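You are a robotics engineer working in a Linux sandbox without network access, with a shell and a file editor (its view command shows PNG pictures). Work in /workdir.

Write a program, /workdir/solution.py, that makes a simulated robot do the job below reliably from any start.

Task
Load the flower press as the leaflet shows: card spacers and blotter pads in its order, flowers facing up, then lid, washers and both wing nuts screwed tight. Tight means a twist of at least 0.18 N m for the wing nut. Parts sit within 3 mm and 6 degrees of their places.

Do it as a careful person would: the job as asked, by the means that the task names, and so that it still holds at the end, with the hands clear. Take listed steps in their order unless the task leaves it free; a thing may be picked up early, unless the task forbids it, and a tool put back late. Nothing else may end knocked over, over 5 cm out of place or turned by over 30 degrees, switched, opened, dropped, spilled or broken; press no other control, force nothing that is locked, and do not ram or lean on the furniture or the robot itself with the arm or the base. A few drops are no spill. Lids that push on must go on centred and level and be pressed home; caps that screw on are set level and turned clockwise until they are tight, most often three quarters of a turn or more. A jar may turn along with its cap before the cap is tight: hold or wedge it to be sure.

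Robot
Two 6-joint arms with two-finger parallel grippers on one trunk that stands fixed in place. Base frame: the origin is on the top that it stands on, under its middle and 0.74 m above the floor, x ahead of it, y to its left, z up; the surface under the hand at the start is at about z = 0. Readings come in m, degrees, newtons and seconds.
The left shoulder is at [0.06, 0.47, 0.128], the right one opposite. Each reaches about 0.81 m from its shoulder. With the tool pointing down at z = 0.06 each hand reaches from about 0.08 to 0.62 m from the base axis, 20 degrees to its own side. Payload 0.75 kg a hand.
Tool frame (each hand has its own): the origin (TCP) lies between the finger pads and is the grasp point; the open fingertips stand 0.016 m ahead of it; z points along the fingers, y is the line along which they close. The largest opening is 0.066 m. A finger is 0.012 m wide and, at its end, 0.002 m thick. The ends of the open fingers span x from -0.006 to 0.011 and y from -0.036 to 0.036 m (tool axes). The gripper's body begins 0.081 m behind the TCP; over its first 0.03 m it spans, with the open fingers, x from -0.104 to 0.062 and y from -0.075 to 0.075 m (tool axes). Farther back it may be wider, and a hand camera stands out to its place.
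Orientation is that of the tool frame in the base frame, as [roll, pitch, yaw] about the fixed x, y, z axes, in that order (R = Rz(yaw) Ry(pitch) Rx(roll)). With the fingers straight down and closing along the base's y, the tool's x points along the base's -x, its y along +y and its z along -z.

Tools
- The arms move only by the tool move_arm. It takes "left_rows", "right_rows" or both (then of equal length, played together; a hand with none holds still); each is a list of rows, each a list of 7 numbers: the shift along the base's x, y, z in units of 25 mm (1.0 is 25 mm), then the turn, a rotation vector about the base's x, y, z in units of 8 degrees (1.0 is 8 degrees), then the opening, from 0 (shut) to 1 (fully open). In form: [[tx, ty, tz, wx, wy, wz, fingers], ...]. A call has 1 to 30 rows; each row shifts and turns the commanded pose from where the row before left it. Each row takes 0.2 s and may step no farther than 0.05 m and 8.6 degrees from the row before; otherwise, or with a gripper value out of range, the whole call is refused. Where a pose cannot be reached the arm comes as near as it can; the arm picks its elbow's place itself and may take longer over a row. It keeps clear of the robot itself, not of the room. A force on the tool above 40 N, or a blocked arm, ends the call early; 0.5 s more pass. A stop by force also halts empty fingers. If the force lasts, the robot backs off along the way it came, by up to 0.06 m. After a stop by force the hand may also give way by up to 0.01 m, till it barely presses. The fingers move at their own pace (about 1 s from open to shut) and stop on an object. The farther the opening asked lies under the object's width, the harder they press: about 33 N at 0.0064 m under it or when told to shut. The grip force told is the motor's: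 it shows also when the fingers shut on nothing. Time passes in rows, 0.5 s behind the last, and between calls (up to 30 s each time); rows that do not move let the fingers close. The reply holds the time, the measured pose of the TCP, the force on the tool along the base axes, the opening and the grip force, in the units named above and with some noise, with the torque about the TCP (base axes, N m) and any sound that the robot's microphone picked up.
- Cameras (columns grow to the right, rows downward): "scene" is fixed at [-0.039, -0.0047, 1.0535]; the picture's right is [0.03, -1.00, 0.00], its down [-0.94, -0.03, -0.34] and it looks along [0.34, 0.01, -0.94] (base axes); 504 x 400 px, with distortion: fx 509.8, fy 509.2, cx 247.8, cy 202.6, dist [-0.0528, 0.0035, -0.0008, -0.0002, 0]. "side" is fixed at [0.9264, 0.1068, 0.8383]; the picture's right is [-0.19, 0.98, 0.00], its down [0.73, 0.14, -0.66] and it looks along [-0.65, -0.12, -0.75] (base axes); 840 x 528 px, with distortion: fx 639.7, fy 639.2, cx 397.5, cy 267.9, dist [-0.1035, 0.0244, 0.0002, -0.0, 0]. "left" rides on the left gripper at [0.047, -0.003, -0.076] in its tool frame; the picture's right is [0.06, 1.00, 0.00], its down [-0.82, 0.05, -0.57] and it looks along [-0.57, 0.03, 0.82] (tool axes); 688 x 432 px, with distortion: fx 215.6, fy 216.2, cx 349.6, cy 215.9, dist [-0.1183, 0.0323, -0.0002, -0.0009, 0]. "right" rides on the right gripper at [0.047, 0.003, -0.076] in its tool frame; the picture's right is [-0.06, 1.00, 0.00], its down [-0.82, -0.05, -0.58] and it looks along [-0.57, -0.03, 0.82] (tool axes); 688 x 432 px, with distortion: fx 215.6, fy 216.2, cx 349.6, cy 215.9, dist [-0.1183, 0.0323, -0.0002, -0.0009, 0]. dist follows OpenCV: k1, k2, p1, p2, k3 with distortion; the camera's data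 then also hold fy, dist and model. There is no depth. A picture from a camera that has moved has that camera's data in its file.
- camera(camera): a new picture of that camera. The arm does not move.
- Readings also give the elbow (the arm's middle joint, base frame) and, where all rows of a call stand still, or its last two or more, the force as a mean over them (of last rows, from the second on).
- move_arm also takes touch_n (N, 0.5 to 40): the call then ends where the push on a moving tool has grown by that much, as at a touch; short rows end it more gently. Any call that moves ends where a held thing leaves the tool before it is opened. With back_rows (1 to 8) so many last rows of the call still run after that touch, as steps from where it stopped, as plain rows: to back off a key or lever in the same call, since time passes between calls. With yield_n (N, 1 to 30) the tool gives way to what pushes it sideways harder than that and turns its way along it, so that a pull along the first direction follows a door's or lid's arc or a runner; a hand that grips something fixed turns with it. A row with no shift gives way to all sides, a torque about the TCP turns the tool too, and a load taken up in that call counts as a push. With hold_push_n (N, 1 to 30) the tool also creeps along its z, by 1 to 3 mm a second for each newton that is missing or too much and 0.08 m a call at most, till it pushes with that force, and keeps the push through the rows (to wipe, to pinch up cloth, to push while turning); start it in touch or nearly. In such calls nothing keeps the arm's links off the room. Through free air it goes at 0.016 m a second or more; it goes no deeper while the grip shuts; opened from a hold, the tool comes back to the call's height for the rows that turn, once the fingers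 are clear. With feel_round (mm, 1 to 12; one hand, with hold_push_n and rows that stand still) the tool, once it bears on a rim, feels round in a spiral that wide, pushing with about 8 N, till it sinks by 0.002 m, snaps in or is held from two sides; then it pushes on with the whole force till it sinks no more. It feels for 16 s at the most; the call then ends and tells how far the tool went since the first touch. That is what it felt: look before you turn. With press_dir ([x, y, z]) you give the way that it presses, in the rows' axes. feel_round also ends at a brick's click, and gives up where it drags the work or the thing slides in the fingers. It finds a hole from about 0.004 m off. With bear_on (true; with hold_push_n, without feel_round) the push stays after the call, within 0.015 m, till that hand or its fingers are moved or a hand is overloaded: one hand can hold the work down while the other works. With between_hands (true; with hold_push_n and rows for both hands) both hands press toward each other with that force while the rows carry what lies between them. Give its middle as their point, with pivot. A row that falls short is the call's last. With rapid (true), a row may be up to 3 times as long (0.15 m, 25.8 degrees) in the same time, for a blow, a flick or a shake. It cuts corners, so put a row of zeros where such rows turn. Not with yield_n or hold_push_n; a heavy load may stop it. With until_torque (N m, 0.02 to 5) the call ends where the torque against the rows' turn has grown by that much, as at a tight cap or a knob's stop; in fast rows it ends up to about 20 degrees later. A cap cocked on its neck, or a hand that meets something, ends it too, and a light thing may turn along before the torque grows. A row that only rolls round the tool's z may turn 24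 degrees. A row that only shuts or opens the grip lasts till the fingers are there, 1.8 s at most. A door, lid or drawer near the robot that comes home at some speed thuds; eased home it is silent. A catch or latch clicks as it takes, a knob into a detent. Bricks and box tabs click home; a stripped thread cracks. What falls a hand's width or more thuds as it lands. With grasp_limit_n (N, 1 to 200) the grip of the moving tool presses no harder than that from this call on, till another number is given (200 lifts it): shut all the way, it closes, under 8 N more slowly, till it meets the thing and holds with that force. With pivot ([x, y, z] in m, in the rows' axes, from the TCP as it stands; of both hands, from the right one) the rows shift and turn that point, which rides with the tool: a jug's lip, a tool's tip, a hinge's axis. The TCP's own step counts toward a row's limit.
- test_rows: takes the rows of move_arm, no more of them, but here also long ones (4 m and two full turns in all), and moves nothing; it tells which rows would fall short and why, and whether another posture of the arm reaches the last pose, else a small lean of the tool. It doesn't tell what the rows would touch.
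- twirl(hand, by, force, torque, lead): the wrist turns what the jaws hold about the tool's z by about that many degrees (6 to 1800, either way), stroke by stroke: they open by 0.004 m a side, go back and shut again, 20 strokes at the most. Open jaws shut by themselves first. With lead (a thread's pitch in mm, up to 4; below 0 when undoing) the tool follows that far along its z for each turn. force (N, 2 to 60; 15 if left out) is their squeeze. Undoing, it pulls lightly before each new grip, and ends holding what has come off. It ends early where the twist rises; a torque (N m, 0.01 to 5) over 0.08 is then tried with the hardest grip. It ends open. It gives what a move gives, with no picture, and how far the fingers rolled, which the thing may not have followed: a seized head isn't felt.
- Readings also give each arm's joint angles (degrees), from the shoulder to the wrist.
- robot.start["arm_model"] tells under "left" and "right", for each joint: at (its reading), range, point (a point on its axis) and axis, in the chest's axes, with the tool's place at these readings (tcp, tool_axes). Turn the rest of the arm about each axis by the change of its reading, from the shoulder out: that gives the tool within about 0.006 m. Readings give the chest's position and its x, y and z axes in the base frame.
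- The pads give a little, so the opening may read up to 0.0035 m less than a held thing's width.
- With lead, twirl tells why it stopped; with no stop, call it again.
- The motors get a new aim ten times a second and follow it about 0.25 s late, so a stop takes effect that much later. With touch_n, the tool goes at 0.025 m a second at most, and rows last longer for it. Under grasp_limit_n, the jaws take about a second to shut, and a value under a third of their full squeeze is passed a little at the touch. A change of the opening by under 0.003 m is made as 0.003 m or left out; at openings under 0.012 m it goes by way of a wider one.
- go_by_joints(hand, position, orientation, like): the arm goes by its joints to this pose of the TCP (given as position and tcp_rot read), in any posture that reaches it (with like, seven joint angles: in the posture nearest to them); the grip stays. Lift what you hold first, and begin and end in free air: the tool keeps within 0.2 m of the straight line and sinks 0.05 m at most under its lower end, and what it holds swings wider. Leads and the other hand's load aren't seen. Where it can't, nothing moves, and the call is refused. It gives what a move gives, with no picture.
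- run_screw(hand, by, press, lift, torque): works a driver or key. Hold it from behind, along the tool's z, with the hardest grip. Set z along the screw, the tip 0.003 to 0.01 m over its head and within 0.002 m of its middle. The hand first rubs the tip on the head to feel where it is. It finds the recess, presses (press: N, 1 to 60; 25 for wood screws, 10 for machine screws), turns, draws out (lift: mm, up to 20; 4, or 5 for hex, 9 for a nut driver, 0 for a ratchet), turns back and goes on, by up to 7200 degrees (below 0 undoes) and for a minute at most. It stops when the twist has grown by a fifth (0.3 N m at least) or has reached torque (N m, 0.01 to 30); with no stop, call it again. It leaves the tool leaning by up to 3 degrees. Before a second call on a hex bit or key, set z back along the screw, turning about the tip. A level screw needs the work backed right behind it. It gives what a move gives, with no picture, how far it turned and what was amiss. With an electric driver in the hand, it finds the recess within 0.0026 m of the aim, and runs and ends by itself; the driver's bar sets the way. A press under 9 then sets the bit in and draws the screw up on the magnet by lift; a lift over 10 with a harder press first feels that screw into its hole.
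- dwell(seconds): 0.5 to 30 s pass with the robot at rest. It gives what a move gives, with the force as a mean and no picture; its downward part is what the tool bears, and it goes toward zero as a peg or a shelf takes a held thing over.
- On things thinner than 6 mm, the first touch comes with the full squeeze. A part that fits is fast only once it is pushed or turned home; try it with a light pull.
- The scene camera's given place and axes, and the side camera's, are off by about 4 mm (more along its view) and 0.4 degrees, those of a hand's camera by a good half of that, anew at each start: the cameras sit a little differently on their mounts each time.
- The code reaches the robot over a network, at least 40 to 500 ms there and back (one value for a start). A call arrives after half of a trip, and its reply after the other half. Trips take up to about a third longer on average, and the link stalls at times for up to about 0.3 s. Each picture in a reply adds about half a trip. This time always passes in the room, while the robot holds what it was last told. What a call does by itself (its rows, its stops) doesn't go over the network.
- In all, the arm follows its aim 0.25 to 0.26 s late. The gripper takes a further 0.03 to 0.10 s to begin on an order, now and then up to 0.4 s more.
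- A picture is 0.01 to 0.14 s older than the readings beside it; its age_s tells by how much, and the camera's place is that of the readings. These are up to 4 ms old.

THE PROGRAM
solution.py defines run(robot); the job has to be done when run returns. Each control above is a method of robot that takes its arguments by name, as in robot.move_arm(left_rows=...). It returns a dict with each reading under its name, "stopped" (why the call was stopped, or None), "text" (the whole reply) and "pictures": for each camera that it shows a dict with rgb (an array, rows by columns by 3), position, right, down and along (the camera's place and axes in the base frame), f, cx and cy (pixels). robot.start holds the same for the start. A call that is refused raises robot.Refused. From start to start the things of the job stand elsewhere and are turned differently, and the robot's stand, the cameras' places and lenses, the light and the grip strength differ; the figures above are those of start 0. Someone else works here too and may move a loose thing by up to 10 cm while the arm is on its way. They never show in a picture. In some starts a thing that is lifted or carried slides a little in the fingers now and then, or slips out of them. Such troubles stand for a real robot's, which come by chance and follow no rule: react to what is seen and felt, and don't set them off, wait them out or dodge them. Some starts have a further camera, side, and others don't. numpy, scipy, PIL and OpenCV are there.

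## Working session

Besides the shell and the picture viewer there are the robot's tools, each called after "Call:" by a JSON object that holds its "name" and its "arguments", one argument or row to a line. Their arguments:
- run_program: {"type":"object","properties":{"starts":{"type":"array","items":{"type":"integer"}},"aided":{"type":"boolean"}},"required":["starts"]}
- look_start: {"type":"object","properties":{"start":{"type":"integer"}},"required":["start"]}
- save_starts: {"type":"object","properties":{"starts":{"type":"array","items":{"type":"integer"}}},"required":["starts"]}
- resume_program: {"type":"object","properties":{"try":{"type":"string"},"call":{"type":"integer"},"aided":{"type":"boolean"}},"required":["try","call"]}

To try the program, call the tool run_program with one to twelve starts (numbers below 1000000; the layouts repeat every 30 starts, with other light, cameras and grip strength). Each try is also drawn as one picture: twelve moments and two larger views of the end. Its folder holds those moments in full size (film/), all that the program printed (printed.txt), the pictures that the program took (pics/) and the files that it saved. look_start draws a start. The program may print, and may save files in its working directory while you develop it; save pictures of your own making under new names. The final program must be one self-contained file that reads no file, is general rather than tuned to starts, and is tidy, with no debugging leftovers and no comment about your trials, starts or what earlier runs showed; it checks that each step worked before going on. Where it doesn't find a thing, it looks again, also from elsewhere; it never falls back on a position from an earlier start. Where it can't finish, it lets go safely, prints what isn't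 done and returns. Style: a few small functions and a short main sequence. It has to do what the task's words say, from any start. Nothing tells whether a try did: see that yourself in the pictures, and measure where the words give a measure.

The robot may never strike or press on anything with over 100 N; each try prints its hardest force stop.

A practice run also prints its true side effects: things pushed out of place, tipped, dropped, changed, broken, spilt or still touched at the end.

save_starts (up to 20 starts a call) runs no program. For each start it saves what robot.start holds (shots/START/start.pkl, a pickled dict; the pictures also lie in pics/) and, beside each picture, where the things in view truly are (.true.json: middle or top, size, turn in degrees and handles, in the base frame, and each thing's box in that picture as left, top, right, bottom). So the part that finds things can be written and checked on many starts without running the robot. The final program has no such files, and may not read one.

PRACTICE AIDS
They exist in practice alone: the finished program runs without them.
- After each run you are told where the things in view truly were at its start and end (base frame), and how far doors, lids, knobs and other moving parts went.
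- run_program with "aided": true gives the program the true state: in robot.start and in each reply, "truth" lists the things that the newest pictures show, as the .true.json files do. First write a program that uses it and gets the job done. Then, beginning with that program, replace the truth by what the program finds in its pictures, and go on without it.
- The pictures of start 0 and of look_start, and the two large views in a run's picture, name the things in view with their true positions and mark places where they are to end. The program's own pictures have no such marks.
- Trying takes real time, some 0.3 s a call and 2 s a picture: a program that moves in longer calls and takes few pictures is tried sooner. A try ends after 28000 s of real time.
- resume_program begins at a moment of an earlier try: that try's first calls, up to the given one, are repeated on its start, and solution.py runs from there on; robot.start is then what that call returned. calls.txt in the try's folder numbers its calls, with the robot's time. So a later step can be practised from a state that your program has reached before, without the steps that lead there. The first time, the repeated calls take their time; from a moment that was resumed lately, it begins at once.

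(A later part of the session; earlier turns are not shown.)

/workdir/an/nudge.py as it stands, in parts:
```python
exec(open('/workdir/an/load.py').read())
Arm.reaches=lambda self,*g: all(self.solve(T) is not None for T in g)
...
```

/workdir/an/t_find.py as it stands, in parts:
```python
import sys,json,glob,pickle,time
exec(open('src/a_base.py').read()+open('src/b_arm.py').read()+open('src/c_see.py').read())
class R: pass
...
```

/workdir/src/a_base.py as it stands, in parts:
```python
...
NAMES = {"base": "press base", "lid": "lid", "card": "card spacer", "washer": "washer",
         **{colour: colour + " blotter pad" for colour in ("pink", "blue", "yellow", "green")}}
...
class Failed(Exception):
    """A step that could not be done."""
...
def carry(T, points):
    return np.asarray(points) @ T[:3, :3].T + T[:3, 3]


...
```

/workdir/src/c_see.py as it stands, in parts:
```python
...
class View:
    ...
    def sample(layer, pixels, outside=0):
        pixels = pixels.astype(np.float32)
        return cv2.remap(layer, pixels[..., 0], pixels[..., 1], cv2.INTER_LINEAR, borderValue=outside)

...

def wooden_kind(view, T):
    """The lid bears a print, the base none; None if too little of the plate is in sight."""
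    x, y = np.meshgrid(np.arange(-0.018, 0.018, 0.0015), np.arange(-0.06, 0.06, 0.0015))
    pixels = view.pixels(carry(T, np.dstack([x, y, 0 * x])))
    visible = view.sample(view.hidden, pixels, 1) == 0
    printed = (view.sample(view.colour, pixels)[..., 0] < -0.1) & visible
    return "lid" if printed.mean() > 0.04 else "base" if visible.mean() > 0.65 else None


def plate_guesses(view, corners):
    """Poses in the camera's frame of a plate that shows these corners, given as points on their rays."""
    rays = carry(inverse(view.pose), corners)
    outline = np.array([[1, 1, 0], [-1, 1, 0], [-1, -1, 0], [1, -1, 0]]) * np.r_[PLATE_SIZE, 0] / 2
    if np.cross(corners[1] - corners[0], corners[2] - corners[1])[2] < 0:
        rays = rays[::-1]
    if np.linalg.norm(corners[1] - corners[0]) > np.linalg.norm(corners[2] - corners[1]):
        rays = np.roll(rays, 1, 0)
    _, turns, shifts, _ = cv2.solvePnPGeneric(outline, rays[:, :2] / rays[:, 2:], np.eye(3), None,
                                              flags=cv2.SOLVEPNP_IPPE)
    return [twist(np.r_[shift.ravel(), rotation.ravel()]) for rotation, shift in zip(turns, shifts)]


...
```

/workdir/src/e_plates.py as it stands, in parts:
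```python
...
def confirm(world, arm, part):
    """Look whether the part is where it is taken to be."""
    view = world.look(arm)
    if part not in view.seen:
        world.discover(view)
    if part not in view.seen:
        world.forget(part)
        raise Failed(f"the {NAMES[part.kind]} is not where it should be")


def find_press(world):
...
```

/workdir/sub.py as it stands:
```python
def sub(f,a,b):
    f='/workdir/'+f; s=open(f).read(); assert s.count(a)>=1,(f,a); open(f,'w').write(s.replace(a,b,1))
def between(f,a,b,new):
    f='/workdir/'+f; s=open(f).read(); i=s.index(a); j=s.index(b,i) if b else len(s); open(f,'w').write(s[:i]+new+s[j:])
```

```bash
cd /workdir; cat > /tmp/e.py <<'EOF'
import sys; sys.path.insert(0,'/workdir')
from sub import *
sub('src/e_plates.py','''        raise Failed(f"the {NAMES[part.kind]} is not where it should be")
''','''        raise Failed(f"the {NAMES[part.kind]} is not where it should be")
    return view
''')
between('src/c_see.py','def wooden_kind(view, T):','def plate_guesses','''def face_colours(view, T):
    """The colours on a grid over the middle of a plate, and which of them are in sight."""
    x, y = np.meshgrid(np.arange(-0.018, 0.018, 0.0015), np.arange(-0.06, 0.06, 0.0015))
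    pixels = view.pixels(carry(T, np.dstack([x, y, 0 * x])))
    return view.sample(view.colour, pixels), view.sample(view.hidden, pixels, 1) == 0


def wooden_kind(view, T):
    """The lid bears a print, the base none; None if too little of the plate is in sight."""
    colours, visible = face_colours(view, T)
    printed = (colours[..., 0] < -0.1) & visible
    return "lid" if printed.mean() > 0.04 else "base" if visible.mean() > 0.65 else None


def is_blank(view, T):
    """Whether a plate is plainly seen to be all of one hue."""
    colours, visible = face_colours(view, T)
    if visible.mean() < 0.5:
        return False
    hues = colours[visible][:, :2]
    return np.mean(np.linalg.norm(hues - np.median(hues, axis=0), axis=1) > 0.15) < 0.02


''')
EOF
python3 /tmp/e.py; python3 build.py dev/drops2.py; cat an/nudge.py; timeout 500 python3 an/nudge.py; cat src/a_base.py | head -80; cat src/e_room.py src/z_main.py
```

```text
exec(open('/workdir/an/load.py').read())
Arm.reaches=lambda self,*g: all(self.solve(T) is not None for T in g)
for f in ('runs/036_start401/state_stack_plateyellow_243.pkl','runs/036_start404/state_stack_plateyellow_181.pkl','runs/036_start407/state_stack_plateyellow_446.pkl'):
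    w=load_state(f)
    for top in (0.042,0.061):
        w.stack[-1].height=top
        out=[]
        for off,z,tilt in ((-.058,.016,0),(-.05,.02,8),(-.045,.03,39),(-.037,.027,29),(-.031,.036,66),(-.07,.016,0),(-.08,.016,0),(-.086,.016,0),(-.092,.016,0),(-.1,.016,0)):
            p=Part('card',at_height(w.studs.pose,z)@pose([off,.02,0])@turn(Y,-tilt))
            arms=sorted(w.arms,key=lambda a:a.distance(p.pose[:3,3]))
            g=next(flat_plans(w,arms,p,at_height(w.studs.pose,top+.004)),None)
            n=next((x for a in arms for x in nudges(w,a,p)),None)
            out.append('%d:%s%s'%(off*1e3,'G' if g else '-','N%d/%d'%(round(180-slant(n[0])),round(heading(n[0][:3,1])-90)) if n else '-'))
        print(f[5:17],top,*out)
# blank test
import re
for run,ns in (('036_start410',[99]),('036_start413',[98]),('036_start401',[269]),('036_start409',[357]),('036_start400',None),('036_start415',None)):
    w=load_state(glob.glob('runs/'+run+'/state_stack_platecard*')[0]); m=viewmap('runs/'+run)
    if ns is None:
        ns=[]
        for l in open('runs/'+run+'/log.txt'):
            x=re.match(r'\[(\d+) \d+\] grasp (pink|blue|yellow|green)',l)
            if x: ns.append(min(n for n in m if n>int(x[1])))
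    for n in ns:
        f,name,q,P,b=m[n]; a=[a for a in w.arms if a.name==name][0]; a.q=q
        v=View(picture(f),a); r=[]
        for g in find_parts(v):
            s=sight_patch(v,g)
            if s and s.part.kind not in THICKNESS:
                c,vis=face_colours(v,s.part.pose); h=c[vis,:2]
                r.append('%s vis %.2f share %.3f'%(s.part.kind,vis.mean(),np.mean(np.linalg.norm(h-np.median(h,axis=0),axis=1)>.15)))
        print(run,n,r)
036_start401 0.042 -58:-N0/90 -50:-N0/90 -45:-N0/90 -37:-N0/90 -31:-N12/90 -70:-N0/90 -80:GN0/90 -86:GN0/90 -92:G- -100:G-
036_start401 0.061 -58:-N0/90 -50:-N0/90 -45:-N0/90 -37:-N0/0 -31:-- -70:-N0/90 -80:-N0/90 -86:GN0/90 -92:G- -100:G-
036_start404 0.042 -58:-N0/90 -50:-N0/90 -45:-N0/90 -37:-N0/90 -31:-- -70:-N0/90 -80:GN0/90 -86:GN0/90 -92:G- -100:G-
036_start404 0.061 -58:-N0/90 -50:-N0/90 -45:-N0/90 -37:-N0/0 -31:-- -70:-N0/90 -80:-N0/90 -86:GN0/90 -92:G- -100:G-
036_start407 0.042 -58:-N0/-45 -50:-N0/-45 -45:-N0/-45 -37:-N0/0 -31:-- -70:-N0/-45 -80:-N0/-45 -86:-N0/-45 -92:-- -100:--
036_start407 0.061 -58:-N0/-45 -50:-N0/0 -45:-N0/0 -37:-- -31:-- -70:-N0/-45 -80:-N0/-45 -86:-N0/-45 -92:-- -100:--
036_start410 99 ['pink vis 1.00 share 0.000']
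036_start413 98 ['pink vis 1.00 share 0.000']
036_start401 269 ['yellow vis 1.00 share 0.408']
036_start409 357 ['yellow vis 1.00 share 0.000']
036_start400 80 ['pink vis 1.00 share 0.368']
036_start400 153 ['blue vis 1.00 share 0.393']
036_start400 174 ['blue vis 1.00 share 0.395']
036_start400 228 ['yellow vis 1.00 share 0.370']
036_start400 297 ['green vis 1.00 share 0.368']
036_start415 72 ['pink vis 1.00 share 0.377']
036_start415 132 ['blue vis 1.00 share 0.393']
036_start415 193 ['yellow vis 1.00 share 0.371']
036_start415 249 ['green vis 1.00 share 0.370']
036_start415 271 ['green vis 1.00 share 0.382']
"""Load the flower press: spacers and pads in the leaflet's order, lid, washers, wing nuts.

The hand cameras find the parts and, in the same least squares, calibrate the arms. Every part is
measured again in the fingers before it is set on the studs, and looked at once it is there.
A wing nut lies on its side, so it is first set upright on the lid and taken anew from above.
A step that goes wrong is begun again from a fresh look.
"""
from collections import namedtuple
from contextlib import suppress
from functools import cache
from itertools import islice, product

import cv2
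import numpy as np
from scipy.linalg import block_diag
from scipy.ndimage import binary_fill_holes
from scipy.optimize import least_squares
from scipy.spatial.transform import Rotation

# What the kit's leaflet puts on the base, from the bottom up.
ORDER = ["card", "pink", "card", "blue", "card", "yellow", "card", "green", "card", "lid"]
STOCK = {"base": 1, "lid": 1, "pink": 1, "blue": 1, "yellow": 1, "green": 1, "washer": 2, "card": 5}
NAMES = {"base": "press base", "lid": "lid", "card": "card spacer", "washer": "washer",
         **{colour: colour + " blotter pad" for colour in ("pink", "blue", "yellow", "green")}}
TIGHT = 0.18  # N m
TRIES = 16    # for each step

# Sizes of the kit (m).
BOARD_SIZE, BOARD_TOP, BOARD_AHEAD, RAILS_AT = (0.31, 0.84), 0.012, 0.05, (0.246, 0.334)
PLATE_SIZE, HOLE_AT, HOLE_RADIUS = (0.048, 0.17), 0.07, 0.004
THICKNESS = {"card": 0.004, "washer": 0.004, "lid": 0.010, "base": 0.014, "pad": 0.0038}
RACK_TOP, BASE_TOP, STUD_TOP, PITCH = 0.020, 0.026, 0.085, 0.001
WASHER_RADIUS, WASHER_BORE = 0.011, 0.0033

# A wing nut: radius and height along its hub, a wing's outline, and the tilts and rolls at which it may lie.
HUB = [(0.0074, 0.0), (0.0056, 0.0087)]
WING = np.array([(5.6, 1.4), (12, 4), (16.7, 10.4), (16.8, 15.3), (14, 18.2), (11.3, 18), (8.8, 15.5),
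                 (4.5, 7.6)]) / 1000
WING_HALF, NUT_SPAN = 0.0012, 0.0335
NUT_MIDDLE, NUT_GRIP = np.array([0, 0, 0.009]), np.array([0, 0, 0.0128])
NUT_RESTS = [(115, 0), (98, 15), (98, -15), (80, 35), (80, -35), (0, 0)]
NUT_PROPPED = list(product((60, 90, 125, 150), (0, 30, -30, 60, -60, 90)))

# Colours relative to the board's, as log(red/green) and log(blue/green): in plain light, and paled by
# glare; then the brightness, as log(green).
PALETTE = {
    "card": ((0.46, -0.52), (0.40, -0.46), 0.0), "pink": ((0.50, 0.14), (0.29, 0.06), 0.35),
    "blue": ((-0.27, 0.21), (-0.22, 0.02), 0.5), "yellow": ((0.16, -0.88), (0.03, -0.54), 0.72),
    "green": ((-0.23, -0.40), (-0.18, -0.32), 0.57), "wood": ((0.24, -0.44), (0.10, -0.34), 0.54),
    "table": ((0.12, -0.22), (0.06, -0.17), 0.49), "white": ((0.09, -0.10), (0.0, -0.03), 0.75),
    "board": ((0.0, 0.0), (0.01, -0.01), 0.0),
}

# The gripper (m): its build, the width below which it holds nothing, and the height at which it travels.
FULL_OPENING, FINGERTIP, PAD_MIDDLE, EMPTY, TRAVEL = 0.066, 0.016, 0.003, 0.004, 0.125
# Its openings for a nut: clear of the wings, on their tips, between them, round the hub, on any part.
WIDE, PINCH, NARROW, CAGE, GRAB = 0.046, 0.0255, 0.019, 0.0145, 0.008

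# The joints: their lag by friction, their sag per N m, and the room in which the arm keeps off the robot.
FRICTION = np.radians([0.20, 0.65, 0.30, 0.10, 0.10, 0.20])
SAG = np.radians([0.0, -0.11, -0.095, 0.0, 0.0, 0.0])
JOINT_ROOM = np.radians([(-62, 75.5), (-100, 67), (20, 158), (-172, 172), (15, 123), (-170, 170)])
JOINT_SLACK = np.radians(0.5)
# The wrist in a screwing stroke: where it ends and its play between the wings (degrees), its friction (N m).
WRIST_END, WING_PLAY, WRIST_FRICTION = 160, 41, 0.05

# Where a hand looks from: ahead of the press, beside it on its own side, height, yaw, tilt.
LOOKOUTS = [(0.06, 0.15, 0.21, 90, 35), (0.02, 0.15, 0.19, 120, 35), (0.11, 0.15, 0.19, 90, 33),
            (0.12, 0.27, 0.15, 90, 20), (0.02, 0.29, 0.20, 0, 15), (0.02, 0.15, 0.20, -60, 15),
            (-0.05, 0.05, 0.16, 20, 5)]
MORE_LOOKOUTS = [(0.02, 0.12, 0.22, 60, 20), (0.06, 0.06, 0.17, 90, 22), (0.14, 0.29, 0.13, 90, 25),
                 (0.05, 0.42, 0.20, 90, 33), (-0.12, 0.20, 0.17, 90, 10), (-0.07, 0.12, 0.15, -20, 5),
                 (0.03, 0.36, 0.16, -60, 15)]
NUT_LOOKOUTS = [(-0.04, 0.07, 0.16, 20, 5), (-0.02, 0.24, 0.17, -20, 12), (0.06, 0.10, 0.17, 90, 15),
                (0.08, 0.30, 0.15, 90, 15), (-0.12, 0.20, 0.17, 90, 10)]

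X, Y, Z = np.eye(3)


class Failed(Exception):

# ---------------------------------------------------------------- room for the hand

def board_pose(world):
    return world.stack[0].pose @ pose(BOARD_AHEAD * X)


def ground(world, point):
    """The height of the stack, the board or the table, whichever is under the point."""
    for T, size, top in ((world.studs.pose, PLATE_SIZE, world.top()), (board_pose(world), BOARD_SIZE, BOARD_TOP)):
        if np.all(np.abs(carry(inverse(T), point)[:2]) < np.array(size) / 2):
            return top
    return 0.0


def obstacles(world, nuts, wanted=None):
    """What stands on the table, as rounded blocks: pose, half width and length, radius, height."""
    board, press = board_pose(world), world.studs.pose
    blocks = [(pose(), (2, 2), 0, 0.0), (board, np.array(BOARD_SIZE) / 2, 0, BOARD_TOP),
              (press, np.array(PLATE_SIZE) / 2, 0.001, world.top()), (pose(), (0, 0), 0.045, 1.0)]
    for side in (-1, 1):
        blocks += [(board @ pose(side * y * Y), (BOARD_SIZE[0] / 2, 0.004), 0, RACK_TOP) for y in RAILS_AT]
        blocks += [(board @ pose([0.08, side * 0.044, 0]), (0.072, 0.004), 0, RACK_TOP)]
        blocks += [(board @ pose([0.03, side * 0.147, 0]), (0, 0), 0.008, RACK_TOP)]
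        blocks += [(press @ pose(side * 0.082 * Y), (0.034, 0.012), 0, RACK_TOP + 0.002)]
        radius, rise = (0.017, 0.01) if side in world.fastened else (0.004, 0)
        blocks += [(pose(world.stud(side)), (0, 0), radius, STUD_TOP + rise)]
    for part in world.present:
        if part.kind in NAMES and part not in (wanted, *world.stack):
            half = (0, 0) if part.kind == "washer" else np.array(PLATE_SIZE) / 2
            blocks += [(part.pose, half, WASHER_RADIUS * (part.kind == "washer"), part.pose[2, 3])]
    for arm in world.arms:
        blocks += [(pose(arm.points[0]), (0, 0), 0.055, 0.2), (pose(arm.points[0]), (0, 0), 0.095, 0.025)]
    return blocks + [(pose(place), (0, 0), 0.017, place[2] + 0.008) for place in nuts]


@cache
def hand_points(opening):
    """Points on the fingers, the gripper's body and its camera."""
    fingers = [[PAD_MIDDLE + a * (0.0055 + 0.3 * d), b * min(opening / 2 + c * (0.002 + 0.45 * d), 0.075),
                FINGERTIP - d]
               for d in np.arange(0, 0.1, 0.004) for a in (-1, 0, 1) for b in (-1, 1) for c in (0, 1)]
    body = [[x, y, z] for x in np.linspace(-0.104, 0.062, 17) for y in np.linspace(-0.075, 0.075, 16)
            for z in (-0.081, -0.111)]
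    camera = [[x, y, z] for x, z in ((0.045, -0.07), (0.066, -0.062), (0.073, -0.072), (0.08, -0.083))
              for y in np.linspace(-0.022, 0.022, 5)]
    return np.array(fingers + body + camera)


def clear(blocks, T, points):
    """Whether the hand's points keep off the blocks; the fingertips alone may touch a top."""
    margins = 0.06 * (FINGERTIP - points[:, 2])
    points = carry(T, points)
    for where, half, radius, top in blocks:
        beside = np.linalg.norm(np.maximum(np.abs(carry(inverse(where), points)[:, :2]) - half, 0), axis=1)
        if np.any((beside < radius + margins + 0.002) & (points[:, 2] < top + margins - 0.0015)):
            return False
    return True


# ---------------------------------------------------------------- the job

def troubles(robot):
    """What may cut a step short: a failed check, a refused call, a picture that nothing can be fitted to."""
    return Failed, robot.Refused, cv2.error, np.linalg.LinAlgError


def back_off(world, arm):
    """After a setback: put back what the hand holds, open and lift it, and look round."""
    held, arm.held = arm.held, None
    arm.rest()
    if held and arm.width > EMPTY:
        travel(arm, shifted(held.origin, 0.003 * Z), speed=0.1, learn=0)
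    if arm.width > EMPTY:
        arm.grip(np.clip(arm.width + 0.012, 0.036, FULL_OPENING))
    arm.follow([np.clip(arm.q, JOINT_ROOM[:, 0] + 0.02, JOINT_ROOM[:, 1] - 0.02)])
    for height in (0.16, 0.14, TRAVEL):
        if arm.solve(at_height(arm.tool(), height), arm.q) is not None:
            arm.go(at_height(arm.tool(), height), speed=0.1, learn=0)
            break
    arm.resync()
    arm.grip(FULL_OPENING)
    if "washer" in to_be_fitted(world):
        world.look(arm, search=True)
    else:
        look_for_nuts(world, arm)


def persist(world, step, *arguments):
    """Do a step of the job, anew after each setback."""
    for attempt in range(TRIES):
        try:
            if attempt:
                back_off(world, world.busy)
            return step(world, *arguments)
        except troubles(world.robot) as trouble:
            log("SETBACK", step.__name__, arguments, trouble)
            print(f"Setback: {trouble}.")
            world.mishaps += [world.aim] if world.aim else []
            reason = trouble
        finally:
            world.aim = None
    raise reason


def to_be_fitted(world):
    parts = [NAMES[kind] for kind in (*ORDER, "washer", "washer")]
    return parts[len(world.stack[1:]):] + ["wing nut"] * (2 - len(world.tightened))


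def load_press(world):
    persist(world, find_press)
    for kind in ORDER:
        persist(world, stack_plate, kind)
    for side in (world.busy.side, -world.busy.side):
        persist(world, stack_washer, side)
    for side in persist(world, nut_order):
        persist(world, fasten_nut, side)


def run(robot):
    world = World(robot)
    try:
        load_press(world)
        print("The press is loaded and screwed tight.")
    except troubles(robot) as trouble:
        print(f"Not finished, as {trouble}. Not fitted or not tight: {', '.join(to_be_fitted(world))}.")
        with suppress(*troubles(robot)):
            back_off(world, world.busy)
    for arm in world.arms:
        with suppress(*troubles(robot)):
            park(arm)
```

Call:
{"name": "run_program", "arguments": {
  "starts": [500,501,502,503,504,505,506,507,508,509],
  "aided": true
}}

```text
start 500: the program ran to its end; ended at 584 s after 349 calls; force stops 0; side effects: none; picture: runs/037_start500/film.png
truly, at the start (base frame, m): card spacer middle [0.342, 0.335, 0.022], turned -90.0 degrees; blotter pad middle [0.419, -0.245, 0.022], turned -90.0 degrees; card spacer middle [0.265, -0.245, 0.022], turned -90.0 degrees; blotter pad middle [0.265, 0.335, 0.022], turned -90.0 degrees; card spacer middle [0.496, 0.335, 0.022], turned -90.0 degrees; blotter pad middle [0.42, 0.045, 0.022], turned -90.0 degrees; card spacer middle [0.342, -0.245, 0.022], turned -90.0 degrees; blotter pad middle [0.419, 0.335, 0.022], turned -90.0 degrees; card spacer middle [0.496, -0.245, 0.022], turned -90.0 degrees; press lid middle [0.498, 0.045, 0.025], turned -90.0 degrees; nylon washer middle [0.41, 0.192, 0.022], turned -90.0 degrees; nylon washer middle [0.41, -0.102, 0.022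], turned -90.0 degrees; wing nut middle [0.207, 0.298, 0.005], turned 144.0 degrees; wing nut middle [0.251, -0.129, 0.017], turned -104.0 degrees; press base middle [0.33, 0.045, 0.049], turned -90.0 degrees; flower press board middle [0.38, 0.045, 0.01], turned -90.0 degrees
truly, at the end (base frame, m): card spacer middle [0.329, 0.044, 0.051], turned -90.0 degrees; blotter pad middle [0.329, 0.045, 0.032], turned -90.0 degrees; card spacer middle [0.329, 0.046, 0.028], turned -90.0 degrees; blotter pad middle [0.33, 0.044, 0.04], turned -90.0 degrees; card spacer middle [0.33, 0.043, 0.044], turned -90.0 degrees; blotter pad middle [0.33, 0.045, 0.047], turned -90.0 degrees; card spacer middle [0.329, 0.043, 0.036], turned -90.0 degrees; blotter pad middle [0.331, 0.044, 0.055], turned -90.0 degrees; card spacer middle [0.271, 0.039, 0.014], turned -89.0 degrees; press lid middle [0.498, 0.045, 0.025], turned -90.0 degrees; nylon washer middle [0.41, 0.192, 0.022], turned -90.0 degrees; nylon washer middle [0.41, -0.102, 0.022], turned -90.0 degrees; wing nut middle [0.207, 0.298, 0.005], turned 144.0 degrees; wing nut middle [0.251, -0.129, 0.017], turned -104.0 degrees; press base middle [0.33, 0.044, 0.049], turned -90.0 degrees; flower press board middle [0.38, 0.045, 0.01], turned -90.0 degrees
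<run_path>.Enough

start 501: the program ran to its end; ended at 570 s after 371 calls; force stops 0; side effects: none; picture: runs/037_start501/film.png
truly, at the start (base frame, m): card spacer middle [0.342, 0.285, 0.022], turned -90.0 degrees; blotter pad middle [0.419, -0.295, 0.022], turned -90.0 degrees; card spacer middle [0.265, -0.295, 0.022], turned -90.0 degrees; blotter pad middle [0.265, 0.285, 0.022], turned -90.0 degrees; card spacer middle [0.496, 0.285, 0.022], turned -90.0 degrees; blotter pad middle [0.42, -0.005, 0.022], turned -90.0 degrees; card spacer middle [0.342, -0.295, 0.022], turned -90.0 degrees; blotter pad middle [0.419, 0.285, 0.022], turned -90.0 degrees; card spacer middle [0.496, -0.295, 0.022], turned -90.0 degrees; press lid middle [0.498, -0.005, 0.025], turned -90.0 degrees; nylon washer middle [0.41, 0.142, 0.022], turned -90.0 degrees; nylon washer middle [0.41, -0.152, 0.022], turned -90.0 degrees; wing nut middle [0.218, 0.053, 0.009], turned 153.0 degrees; wing nut middle [0.29, 0.165, 0.017], turned 76.0 degrees; press base middle [0.33, -0.005, 0.049], turned -90.0 degrees; flower press board middle [0.38, -0.005, 0.01], turned -90.0 degrees
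truly, at the end (base frame, m): card spacer middle [0.331, -0.006, 0.044], turned -90.0 degrees; blotter pad middle [0.332, -0.006, 0.032], turned -90.0 degrees; card spacer middle [0.265, -0.295, 0.022], turned -90.0 degrees; blotter pad middle [0.331, -0.006, 0.04], turned -90.0 degrees; card spacer middle [0.252, 0.024, 0.014], turned -91.0 degrees; blotter pad middle [0.332, -0.005, 0.048], turned -90.0 degrees; card spacer middle [0.331, -0.004, 0.036], turned -90.0 degrees; blotter pad middle [0.419, 0.285, 0.022], turned -90.0 degrees; card spacer middle [0.332, -0.005, 0.028], turned -90.0 degrees; press lid middle [0.498, -0.005, 0.025], turned -90.0 degrees; nylon washer middle [0.41, 0.142, 0.022], turned -90.0 degrees; nylon washer middle [0.41, -0.152, 0.022], turned -90.0 degrees; wing nut middle [0.215, 0.057, 0.01], turned 158.0 degrees; wing nut middle [0.29, 0.165, 0.017], turned 76.0 degrees; press base middle [0.331, -0.006, 0.049], turned -90.0 degrees; flower press board middle [0.38, -0.005, 0.01], turned -90.0 degrees
<run_path>.Enough

start 502: the program ran to its end; ended at 562 s after 338 calls; force stops 0; side effects: none; picture: runs/037_start502/film.png
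truly, at the start (base frame, m): card spacer middle [0.342, 0.235, 0.022], turned -90.0 degrees; blotter pad middle [0.419, -0.345, 0.022], turned -90.0 degrees; card spacer middle [0.265, -0.345, 0.022], turned -90.0 degrees; blotter pad middle [0.265, 0.235, 0.022], turned -90.0 degrees; card spacer middle [0.496, 0.235, 0.022], turned -90.0 degrees; blotter pad middle [0.42, -0.055, 0.022], turned -90.0 degrees; card spacer middle [0.342, -0.345, 0.022], turned -90.0 degrees; blotter pad middle [0.419, 0.235, 0.022], turned -90.0 degrees; card spacer middle [0.496, -0.345, 0.022], turned -90.0 degrees; press lid middle [0.498, -0.055, 0.025], turned -90.0 degrees; nylon washer middle [0.41, 0.092, 0.022], turned -90.0 degrees; nylon washer middle [0.41, -0.202, 0.022], turned -90.0 degrees; wing nut middle [0.198, 0.061, 0.006], turned 178.0 degrees; wing nut middle [0.207, -0.244, 0.006], turned -177.0 degrees; press base middle [0.33, -0.055, 0.049], turned -90.0 degrees; flower press board middle [0.38, -0.055, 0.01], turned -90.0 degrees
truly, at the end (base frame, m): card spacer middle [0.342, 0.235, 0.022], turned -90.0 degrees; blotter pad middle [0.329, -0.055, 0.032], turned -90.0 degrees; card spacer middle [0.33, -0.054, 0.044], turned -90.0 degrees; blotter pad middle [0.329, -0.054, 0.04], turned -90.0 degrees; card spacer middle [0.496, 0.235, 0.022], turned -90.0 degrees; blotter pad middle [0.258, -0.076, 0.014], turned -89.0 degrees; card spacer middle [0.329, -0.054, 0.036], turned -90.0 degrees; blotter pad middle [0.419, 0.235, 0.022], turned -90.0 degrees; card spacer middle [0.329, -0.055, 0.028], turned -90.0 degrees; press lid middle [0.498, -0.055, 0.025], turned -90.0 degrees; nylon washer middle [0.41, 0.092, 0.022], turned -90.0 degrees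; nylon washer middle [0.41, -0.202, 0.022], turned -90.0 degrees; wing nut middle [0.197, 0.061, 0.006], turned 178.0 degrees; wing nut middle [0.205, -0.244, 0.006], turned -177.0 degrees; press base middle [0.329, -0.055, 0.049], turned -90.0 degrees; flower press board middle [0.38, -0.055, 0.01], turned -90.0 degrees
<run_path>.Enough

start 503: the program ran to its end; ended at 576 s after 359 calls; force stops 0; side effects: none; picture: runs/037_start503/film.png
truly, at the start (base frame, m): card spacer middle [0.342, 0.235, 0.022], turned -90.0 degrees; blotter pad middle [0.419, -0.345, 0.022], turned -90.0 degrees; card spacer middle [0.265, -0.345, 0.022], turned -90.0 degrees; blotter pad middle [0.265, 0.235, 0.022], turned -90.0 degrees; card spacer middle [0.496, 0.235, 0.022], turned -90.0 degrees; blotter pad middle [0.42, -0.055, 0.022], turned -90.0 degrees; card spacer middle [0.342, -0.345, 0.022], turned -90.0 degrees; blotter pad middle [0.419, 0.235, 0.022], turned -90.0 degrees; card spacer middle [0.496, -0.345, 0.022], turned -90.0 degrees; press lid middle [0.498, -0.055, 0.025], turned -90.0 degrees; nylon washer middle [0.41, 0.092, 0.022], turned -90.0 degrees; nylon washer middle [0.41, -0.202, 0.022], turned -90.0 degrees; wing nut middle [0.186, 0.18, 0.006], turned 38.0 degrees; wing nut middle [0.187, 0.008, 0.006], turned 102.0 degrees; press base middle [0.33, -0.055, 0.049], turned -90.0 degrees; flower press board middle [0.38, -0.055, 0.01], turned -90.0 degrees
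truly, at the end (base frame, m): card spacer middle [0.342, 0.235, 0.022], turned -90.0 degrees; blotter pad middle [0.332, -0.054, 0.032], turned -90.0 degrees; card spacer middle [0.332, -0.054, 0.028], turned -90.0 degrees; blotter pad middle [0.332, -0.053, 0.04], turned -90.0 degrees; card spacer middle [0.496, 0.235, 0.022], turned -90.0 degrees; blotter pad middle [0.284, -0.059, 0.021], turned -90.0 degrees; card spacer middle [0.332, -0.053, 0.036], turned -90.0 degrees; blotter pad middle [0.419, 0.235, 0.022], turned -90.0 degrees; card spacer middle [0.332, -0.054, 0.044], turned -90.0 degrees; press lid middle [0.498, -0.055, 0.025], turned -90.0 degrees; nylon washer middle [0.41, 0.092, 0.022], turned -90.0 degrees; nylon washer middle [0.41, -0.202, 0.022], turned -90.0 degrees; wing nut middle [0.187, 0.181, 0.006], turned 38.0 degrees; wing nut middle [0.187, 0.009, 0.006], turned 102.0 degrees; press base middle [0.331, -0.054, 0.049], turned -90.0 degrees; flower press board middle [0.38, -0.055, 0.01], turned -90.0 degrees
<run_path>.Enough

start 504: the program ran to its end; ended at 572 s after 297 calls; force stops 0; side effects: none; picture: runs/037_start504/film.png
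truly, at the start (base frame, m): card spacer middle [0.342, 0.235, 0.022], turned -90.0 degrees; blotter pad middle [0.419, -0.345, 0.022], turned -90.0 degrees; card spacer middle [0.265, -0.345, 0.022], turned -90.0 degrees; blotter pad middle [0.265, 0.235, 0.022], turned -90.0 degrees; card spacer middle [0.496, 0.235, 0.022], turned -90.0 degrees; blotter pad middle [0.42, -0.055, 0.022], turned -90.0 degrees; card spacer middle [0.342, -0.345, 0.022], turned -90.0 degrees; blotter pad middle [0.419, 0.235, 0.022], turned -90.0 degrees; card spacer middle [0.496, -0.345, 0.022], turned -90.0 degrees; press lid middle [0.498, -0.055, 0.025], turned -90.0 degrees; nylon washer middle [0.41, 0.092, 0.022], turned -90.0 degrees; nylon washer middle [0.41, -0.202, 0.022], turned -90.0 degrees; wing nut middle [0.272, -0.175, 0.017], turned -121.0 degrees; wing nut middle [0.17, -0.358, 0.006], turned 136.0 degrees; press base middle [0.33, -0.055, 0.049], turned -90.0 degrees; flower press board middle [0.38, -0.055, 0.01], turned -90.0 degrees
truly, at the end (base frame, m): card spacer middle [0.331, -0.056, 0.044], turned -90.0 degrees; blotter pad middle [0.331, -0.056, 0.032], turned -90.0 degrees; card spacer middle [0.265, -0.345, 0.022], turned -90.0 degrees; blotter pad middle [0.331, -0.057, 0.04], turned -90.0 degrees; card spacer middle [0.496, 0.235, 0.022], turned -90.0 degrees; blotter pad middle [0.263, -0.087, 0.021], turned -92.0 degrees; card spacer middle [0.331, -0.057, 0.036], turned -90.0 degrees; blotter pad middle [0.419, 0.235, 0.022], turned -90.0 degrees; card spacer middle [0.33, -0.056, 0.028], turned -90.0 degrees; press lid middle [0.498, -0.055, 0.025], turned -90.0 degrees; nylon washer middle [0.41, 0.092, 0.022], turned -90.0 degrees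; nylon washer middle [0.41, -0.202, 0.022], turned -90.0 degrees; wing nut middle [0.275, -0.169, 0.018], turned -119.0 degrees; wing nut middle [0.17, -0.358, 0.006], turned 136.0 degrees; press base middle [0.33, -0.056, 0.049], turned -90.0 degrees; flower press board middle [0.38, -0.055, 0.01], turned -90.0 degrees
<run_path>.Enough

start 505: the program ran to its end; ended at 590 s after 355 calls; force stops 0; side effects: none; picture: runs/037_start505/film.png
truly, at the start (base frame, m): card spacer middle [0.292, 0.335, 0.022], turned -90.0 degrees; blotter pad middle [0.369, -0.245, 0.022], turned -90.0 degrees; card spacer middle [0.215, -0.245, 0.022], turned -90.0 degrees; blotter pad middle [0.215, 0.335, 0.022], turned -90.0 degrees; card spacer middle [0.446, 0.335, 0.022], turned -90.0 degrees; blotter pad middle [0.37, 0.045, 0.022], turned -90.0 degrees; card spacer middle [0.292, -0.245, 0.022], turned -90.0 degrees; blotter pad middle [0.369, 0.335, 0.022], turned -90.0 degrees; card spacer middle [0.446, -0.245, 0.022], turned -90.0 degrees; press lid middle [0.448, 0.045, 0.025], turned -90.0 degrees; nylon washer middle [0.36, 0.192, 0.022], turned -90.0 degrees; nylon washer middle [0.36, -0.102, 0.022], turned -90.0 degrees; wing nut middle [0.219, 0.071, 0.017], turned 155.0 degrees; wing nut middle [0.161, -0.059, 0.008], turned 140.0 degrees; press base middle [0.28, 0.045, 0.049], turned -90.0 degrees; flower press board middle [0.33, 0.045, 0.01], turned -90.0 degrees
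truly, at the end (base frame, m): card spacer middle [0.292, 0.334, 0.022], turned -90.0 degrees; blotter pad middle [0.279, 0.045, 0.032], turned -90.0 degrees; card spacer middle [0.281, 0.045, 0.028], turned -90.0 degrees; blotter pad middle [0.281, 0.046, 0.04], turned -91.0 degrees; card spacer middle [0.446, 0.334, 0.022], turned -90.0 degrees; blotter pad middle [0.37, 0.044, 0.022], turned -90.0 degrees; card spacer middle [0.281, 0.045, 0.036], turned -90.0 degrees; blotter pad middle [0.369, 0.334, 0.022], turned -90.0 degrees; card spacer middle [0.446, -0.246, 0.022], turned -90.0 degrees; press lid middle [0.448, 0.044, 0.025], turned -90.0 degrees; nylon washer middle [0.36, 0.191, 0.022], turned -90.0 degrees; nylon washer middle [0.36, -0.103, 0.022], turned -90.0 degrees; wing nut middle [0.161, 0.059, 0.01], turned 103.0 degrees; wing nut middle [0.16, -0.059, 0.008], turned 140.0 degrees; press base middle [0.28, 0.045, 0.049], turned -90.0 degrees; flower press board middle [0.33, 0.044, 0.01], turned -90.0 degrees
<run_path>.Enough

start 506: the program ran to its end; ended at 622 s after 327 calls; force stops 0; side effects: none; picture: runs/037_start506/film.png
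truly, at the start (base frame, m): card spacer middle [0.342, 0.235, 0.022], turned -90.0 degrees; blotter pad middle [0.419, -0.345, 0.022], turned -90.0 degrees; card spacer middle [0.265, -0.345, 0.022], turned -90.0 degrees; blotter pad middle [0.265, 0.235, 0.022], turned -90.0 degrees; card spacer middle [0.496, 0.235, 0.022], turned -90.0 degrees; blotter pad middle [0.42, -0.055, 0.022], turned -90.0 degrees; card spacer middle [0.342, -0.345, 0.022], turned -90.0 degrees; blotter pad middle [0.419, 0.235, 0.022], turned -90.0 degrees; card spacer middle [0.496, -0.345, 0.022], turned -90.0 degrees; press lid middle [0.498, -0.055, 0.025], turned -90.0 degrees; nylon washer middle [0.41, 0.092, 0.022], turned -90.0 degrees; nylon washer middle [0.41, -0.202, 0.022], turned -90.0 degrees; wing nut middle [0.239, 0.099, 0.017], turned 159.0 degrees; wing nut middle [0.207, -0.308, 0.005], turned 1.0 degrees; press base middle [0.33, -0.055, 0.049], turned -90.0 degrees; flower press board middle [0.38, -0.055, 0.01], turned -90.0 degrees
truly, at the end (base frame, m): card spacer middle [0.33, -0.054, 0.035], turned -90.0 degrees; blotter pad middle [0.42, -0.345, 0.022], turned -90.0 degrees; card spacer middle [0.329, -0.052, 0.031], turned -90.0 degrees; blotter pad middle [0.266, 0.235, 0.022], turned -90.0 degrees; card spacer middle [0.497, 0.236, 0.022], turned -90.0 degrees; blotter pad middle [0.421, -0.055, 0.022], turned -90.0 degrees; card spacer middle [0.282, -0.05, 0.018], turned -90.0 degrees; blotter pad middle [0.42, 0.235, 0.022], turned -90.0 degrees; card spacer middle [0.365, -0.122, 0.028], turned -90.0 degrees; press lid middle [0.499, -0.055, 0.025], turned -90.0 degrees; nylon washer middle [0.411, 0.092, 0.022], turned -90.0 degrees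; nylon washer middle [0.411, -0.202, 0.022], turned -90.0 degrees; wing nut middle [0.24, 0.1, 0.017], turned 159.0 degrees; wing nut middle [0.207, -0.308, 0.005], turned 1.0 degrees; press base middle [0.33, -0.054, 0.049], turned -90.0 degrees; flower press board middle [0.381, -0.055, 0.01], turned -90.0 degrees
<run_path>.Enough

start 507: the program ran to its end; ended at 579 s after 323 calls; force stops 0; side effects: none; picture: runs/037_start507/film.png
truly, at the start (base frame, m): card spacer middle [0.292, 0.285, 0.022], turned -90.0 degrees; blotter pad middle [0.369, -0.295, 0.022], turned -90.0 degrees; card spacer middle [0.215, -0.295, 0.022], turned -90.0 degrees; blotter pad middle [0.215, 0.285, 0.022], turned -90.0 degrees; card spacer middle [0.446, 0.285, 0.022], turned -90.0 degrees; blotter pad middle [0.37, -0.005, 0.022], turned -90.0 degrees; card spacer middle [0.292, -0.295, 0.022], turned -90.0 degrees; blotter pad middle [0.369, 0.285, 0.022], turned -90.0 degrees; card spacer middle [0.446, -0.295, 0.022], turned -90.0 degrees; press lid middle [0.448, -0.005, 0.025], turned -90.0 degrees; nylon washer middle [0.36, 0.142, 0.022], turned -90.0 degrees; nylon washer middle [0.36, -0.152, 0.022], turned -90.0 degrees; wing nut middle [0.15, 0.293, 0.006], turned 130.0 degrees; wing nut middle [0.152, -0.26, 0.006], turned 108.0 degrees; press base middle [0.28, -0.005, 0.049], turned -90.0 degrees; flower press board middle [0.33, -0.005, 0.01], turned -90.0 degrees
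truly, at the end (base frame, m): card spacer middle [0.292, 0.285, 0.022], turned -90.0 degrees; blotter pad middle [0.282, -0.004, 0.032], turned -90.0 degrees; card spacer middle [0.281, -0.004, 0.028], turned -90.0 degrees; blotter pad middle [0.281, -0.004, 0.04], turned -90.0 degrees; card spacer middle [0.281, -0.003, 0.044], turned -90.0 degrees; blotter pad middle [0.203, -0.042, 0.014], turned -92.0 degrees; card spacer middle [0.281, -0.003, 0.036], turned -90.0 degrees; blotter pad middle [0.369, 0.285, 0.022], turned -90.0 degrees; card spacer middle [0.446, -0.295, 0.022], turned -90.0 degrees; press lid middle [0.448, -0.005, 0.025], turned -90.0 degrees; nylon washer middle [0.36, 0.142, 0.022], turned -90.0 degrees; nylon washer middle [0.36, -0.152, 0.022], turned -90.0 degrees; wing nut middle [0.149, 0.294, 0.006], turned 130.0 degrees; wing nut middle [0.151, -0.259, 0.006], turned 108.0 degrees; press base middle [0.28, -0.004, 0.049], turned -90.0 degrees; flower press board middle [0.33, -0.005, 0.01], turned -90.0 degrees
<run_path>.Enough

start 508: the program ran to its end; ended at 568 s after 374 calls; force stops 0; side effects: none; picture: runs/037_start508/film.png
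truly, at the start (base frame, m): card spacer middle [0.342, 0.235, 0.022], turned -90.0 degrees; blotter pad middle [0.419, -0.345, 0.022], turned -90.0 degrees; card spacer middle [0.265, -0.345, 0.022], turned -90.0 degrees; blotter pad middle [0.265, 0.235, 0.022], turned -90.0 degrees; card spacer middle [0.496, 0.235, 0.022], turned -90.0 degrees; blotter pad middle [0.42, -0.055, 0.022], turned -90.0 degrees; card spacer middle [0.342, -0.345, 0.022], turned -90.0 degrees; blotter pad middle [0.419, 0.235, 0.022], turned -90.0 degrees; card spacer middle [0.496, -0.345, 0.022], turned -90.0 degrees; press lid middle [0.498, -0.055, 0.025], turned -90.0 degrees; nylon washer middle [0.41, 0.092, 0.022], turned -90.0 degrees; nylon washer middle [0.41, -0.202, 0.022], turned -90.0 degrees; wing nut middle [0.161, 0.064, 0.006], turned -120.0 degrees; wing nut middle [0.173, 0.005, 0.006], turned -110.0 degrees; press base middle [0.33, -0.055, 0.049], turned -90.0 degrees; flower press board middle [0.38, -0.055, 0.01], turned -90.0 degrees
truly, at the end (base frame, m): card spacer middle [0.33, -0.054, 0.044], turned -90.0 degrees; blotter pad middle [0.329, -0.054, 0.032], turned -90.0 degrees; card spacer middle [0.331, -0.054, 0.051], turned -90.0 degrees; blotter pad middle [0.331, -0.055, 0.04], turned -90.0 degrees; card spacer middle [0.496, 0.235, 0.022], turned -90.0 degrees; blotter pad middle [0.33, -0.054, 0.047], turned -90.0 degrees; card spacer middle [0.33, -0.054, 0.036], turned -90.0 degrees; blotter pad middle [0.331, -0.055, 0.055], turned -90.0 degrees; card spacer middle [0.331, -0.054, 0.028], turned -90.0 degrees; press lid middle [0.498, -0.055, 0.025], turned -90.0 degrees; nylon washer middle [0.41, 0.092, 0.022], turned -90.0 degrees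; nylon washer middle [0.41, -0.202, 0.022], turned -90.0 degrees; wing nut middle [0.161, 0.065, 0.006], turned -120.0 degrees; wing nut middle [0.174, 0.007, 0.006], turned -110.0 degrees; press base middle [0.331, -0.054, 0.049], turned -90.0 degrees; flower press board middle [0.38, -0.055, 0.01], turned -90.0 degrees
<run_path>.Enough

start 509: the program ran to its end; ended at 562 s after 360 calls; force stops 0; side effects: none; picture: runs/037_start509/film.png
truly, at the start (base frame, m): card spacer middle [0.342, 0.235, 0.022], turned -90.0 degrees; blotter pad middle [0.419, -0.345, 0.022], turned -90.0 degrees; card spacer middle [0.265, -0.345, 0.022], turned -90.0 degrees; blotter pad middle [0.265, 0.235, 0.022], turned -90.0 degrees; card spacer middle [0.496, 0.235, 0.022], turned -90.0 degrees; blotter pad middle [0.42, -0.055, 0.022], turned -90.0 degrees; card spacer middle [0.342, -0.345, 0.022], turned -90.0 degrees; blotter pad middle [0.419, 0.235, 0.022], turned -90.0 degrees; card spacer middle [0.496, -0.345, 0.022], turned -90.0 degrees; press lid middle [0.498, -0.055, 0.025], turned -90.0 degrees; nylon washer middle [0.41, 0.092, 0.022], turned -90.0 degrees; nylon washer middle [0.41, -0.202, 0.022], turned -90.0 degrees; wing nut middle [0.261, -0.185, 0.017], turned 179.0 degrees; wing nut middle [0.251, -0.073, 0.017], turned -134.0 degrees; press base middle [0.33, -0.055, 0.049], turned -90.0 degrees; flower press board middle [0.38, -0.055, 0.01], turned -90.0 degrees
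truly, at the end (base frame, m): card spacer middle [0.33, -0.056, 0.044], turned -90.0 degrees; blotter pad middle [0.329, -0.055, 0.032], turned -90.0 degrees; card spacer middle [0.33, -0.057, 0.052], turned -90.0 degrees; blotter pad middle [0.33, -0.057, 0.04], turned -91.0 degrees; card spacer middle [0.496, 0.235, 0.022], turned -90.0 degrees; blotter pad middle [0.33, -0.057, 0.048], turned -90.0 degrees; card spacer middle [0.33, -0.055, 0.036], turned -90.0 degrees; blotter pad middle [0.271, -0.027, 0.014], turned -91.0 degrees; card spacer middle [0.33, -0.056, 0.028], turned -91.0 degrees; press lid middle [0.498, -0.055, 0.025], turned -90.0 degrees; nylon washer middle [0.41, 0.092, 0.022], turned -90.0 degrees; nylon washer middle [0.41, -0.202, 0.022], turned -90.0 degrees; wing nut middle [0.219, -0.198, 0.01], turned 125.0 degrees; wing nut middle [0.212, -0.076, 0.006], turned -121.0 degrees; press base middle [0.33, -0.056, 0.049], turned -90.0 degrees; flower press board middle [0.38, -0.055, 0.01], turned -90.0 degrees
<run_path>.Enough
```

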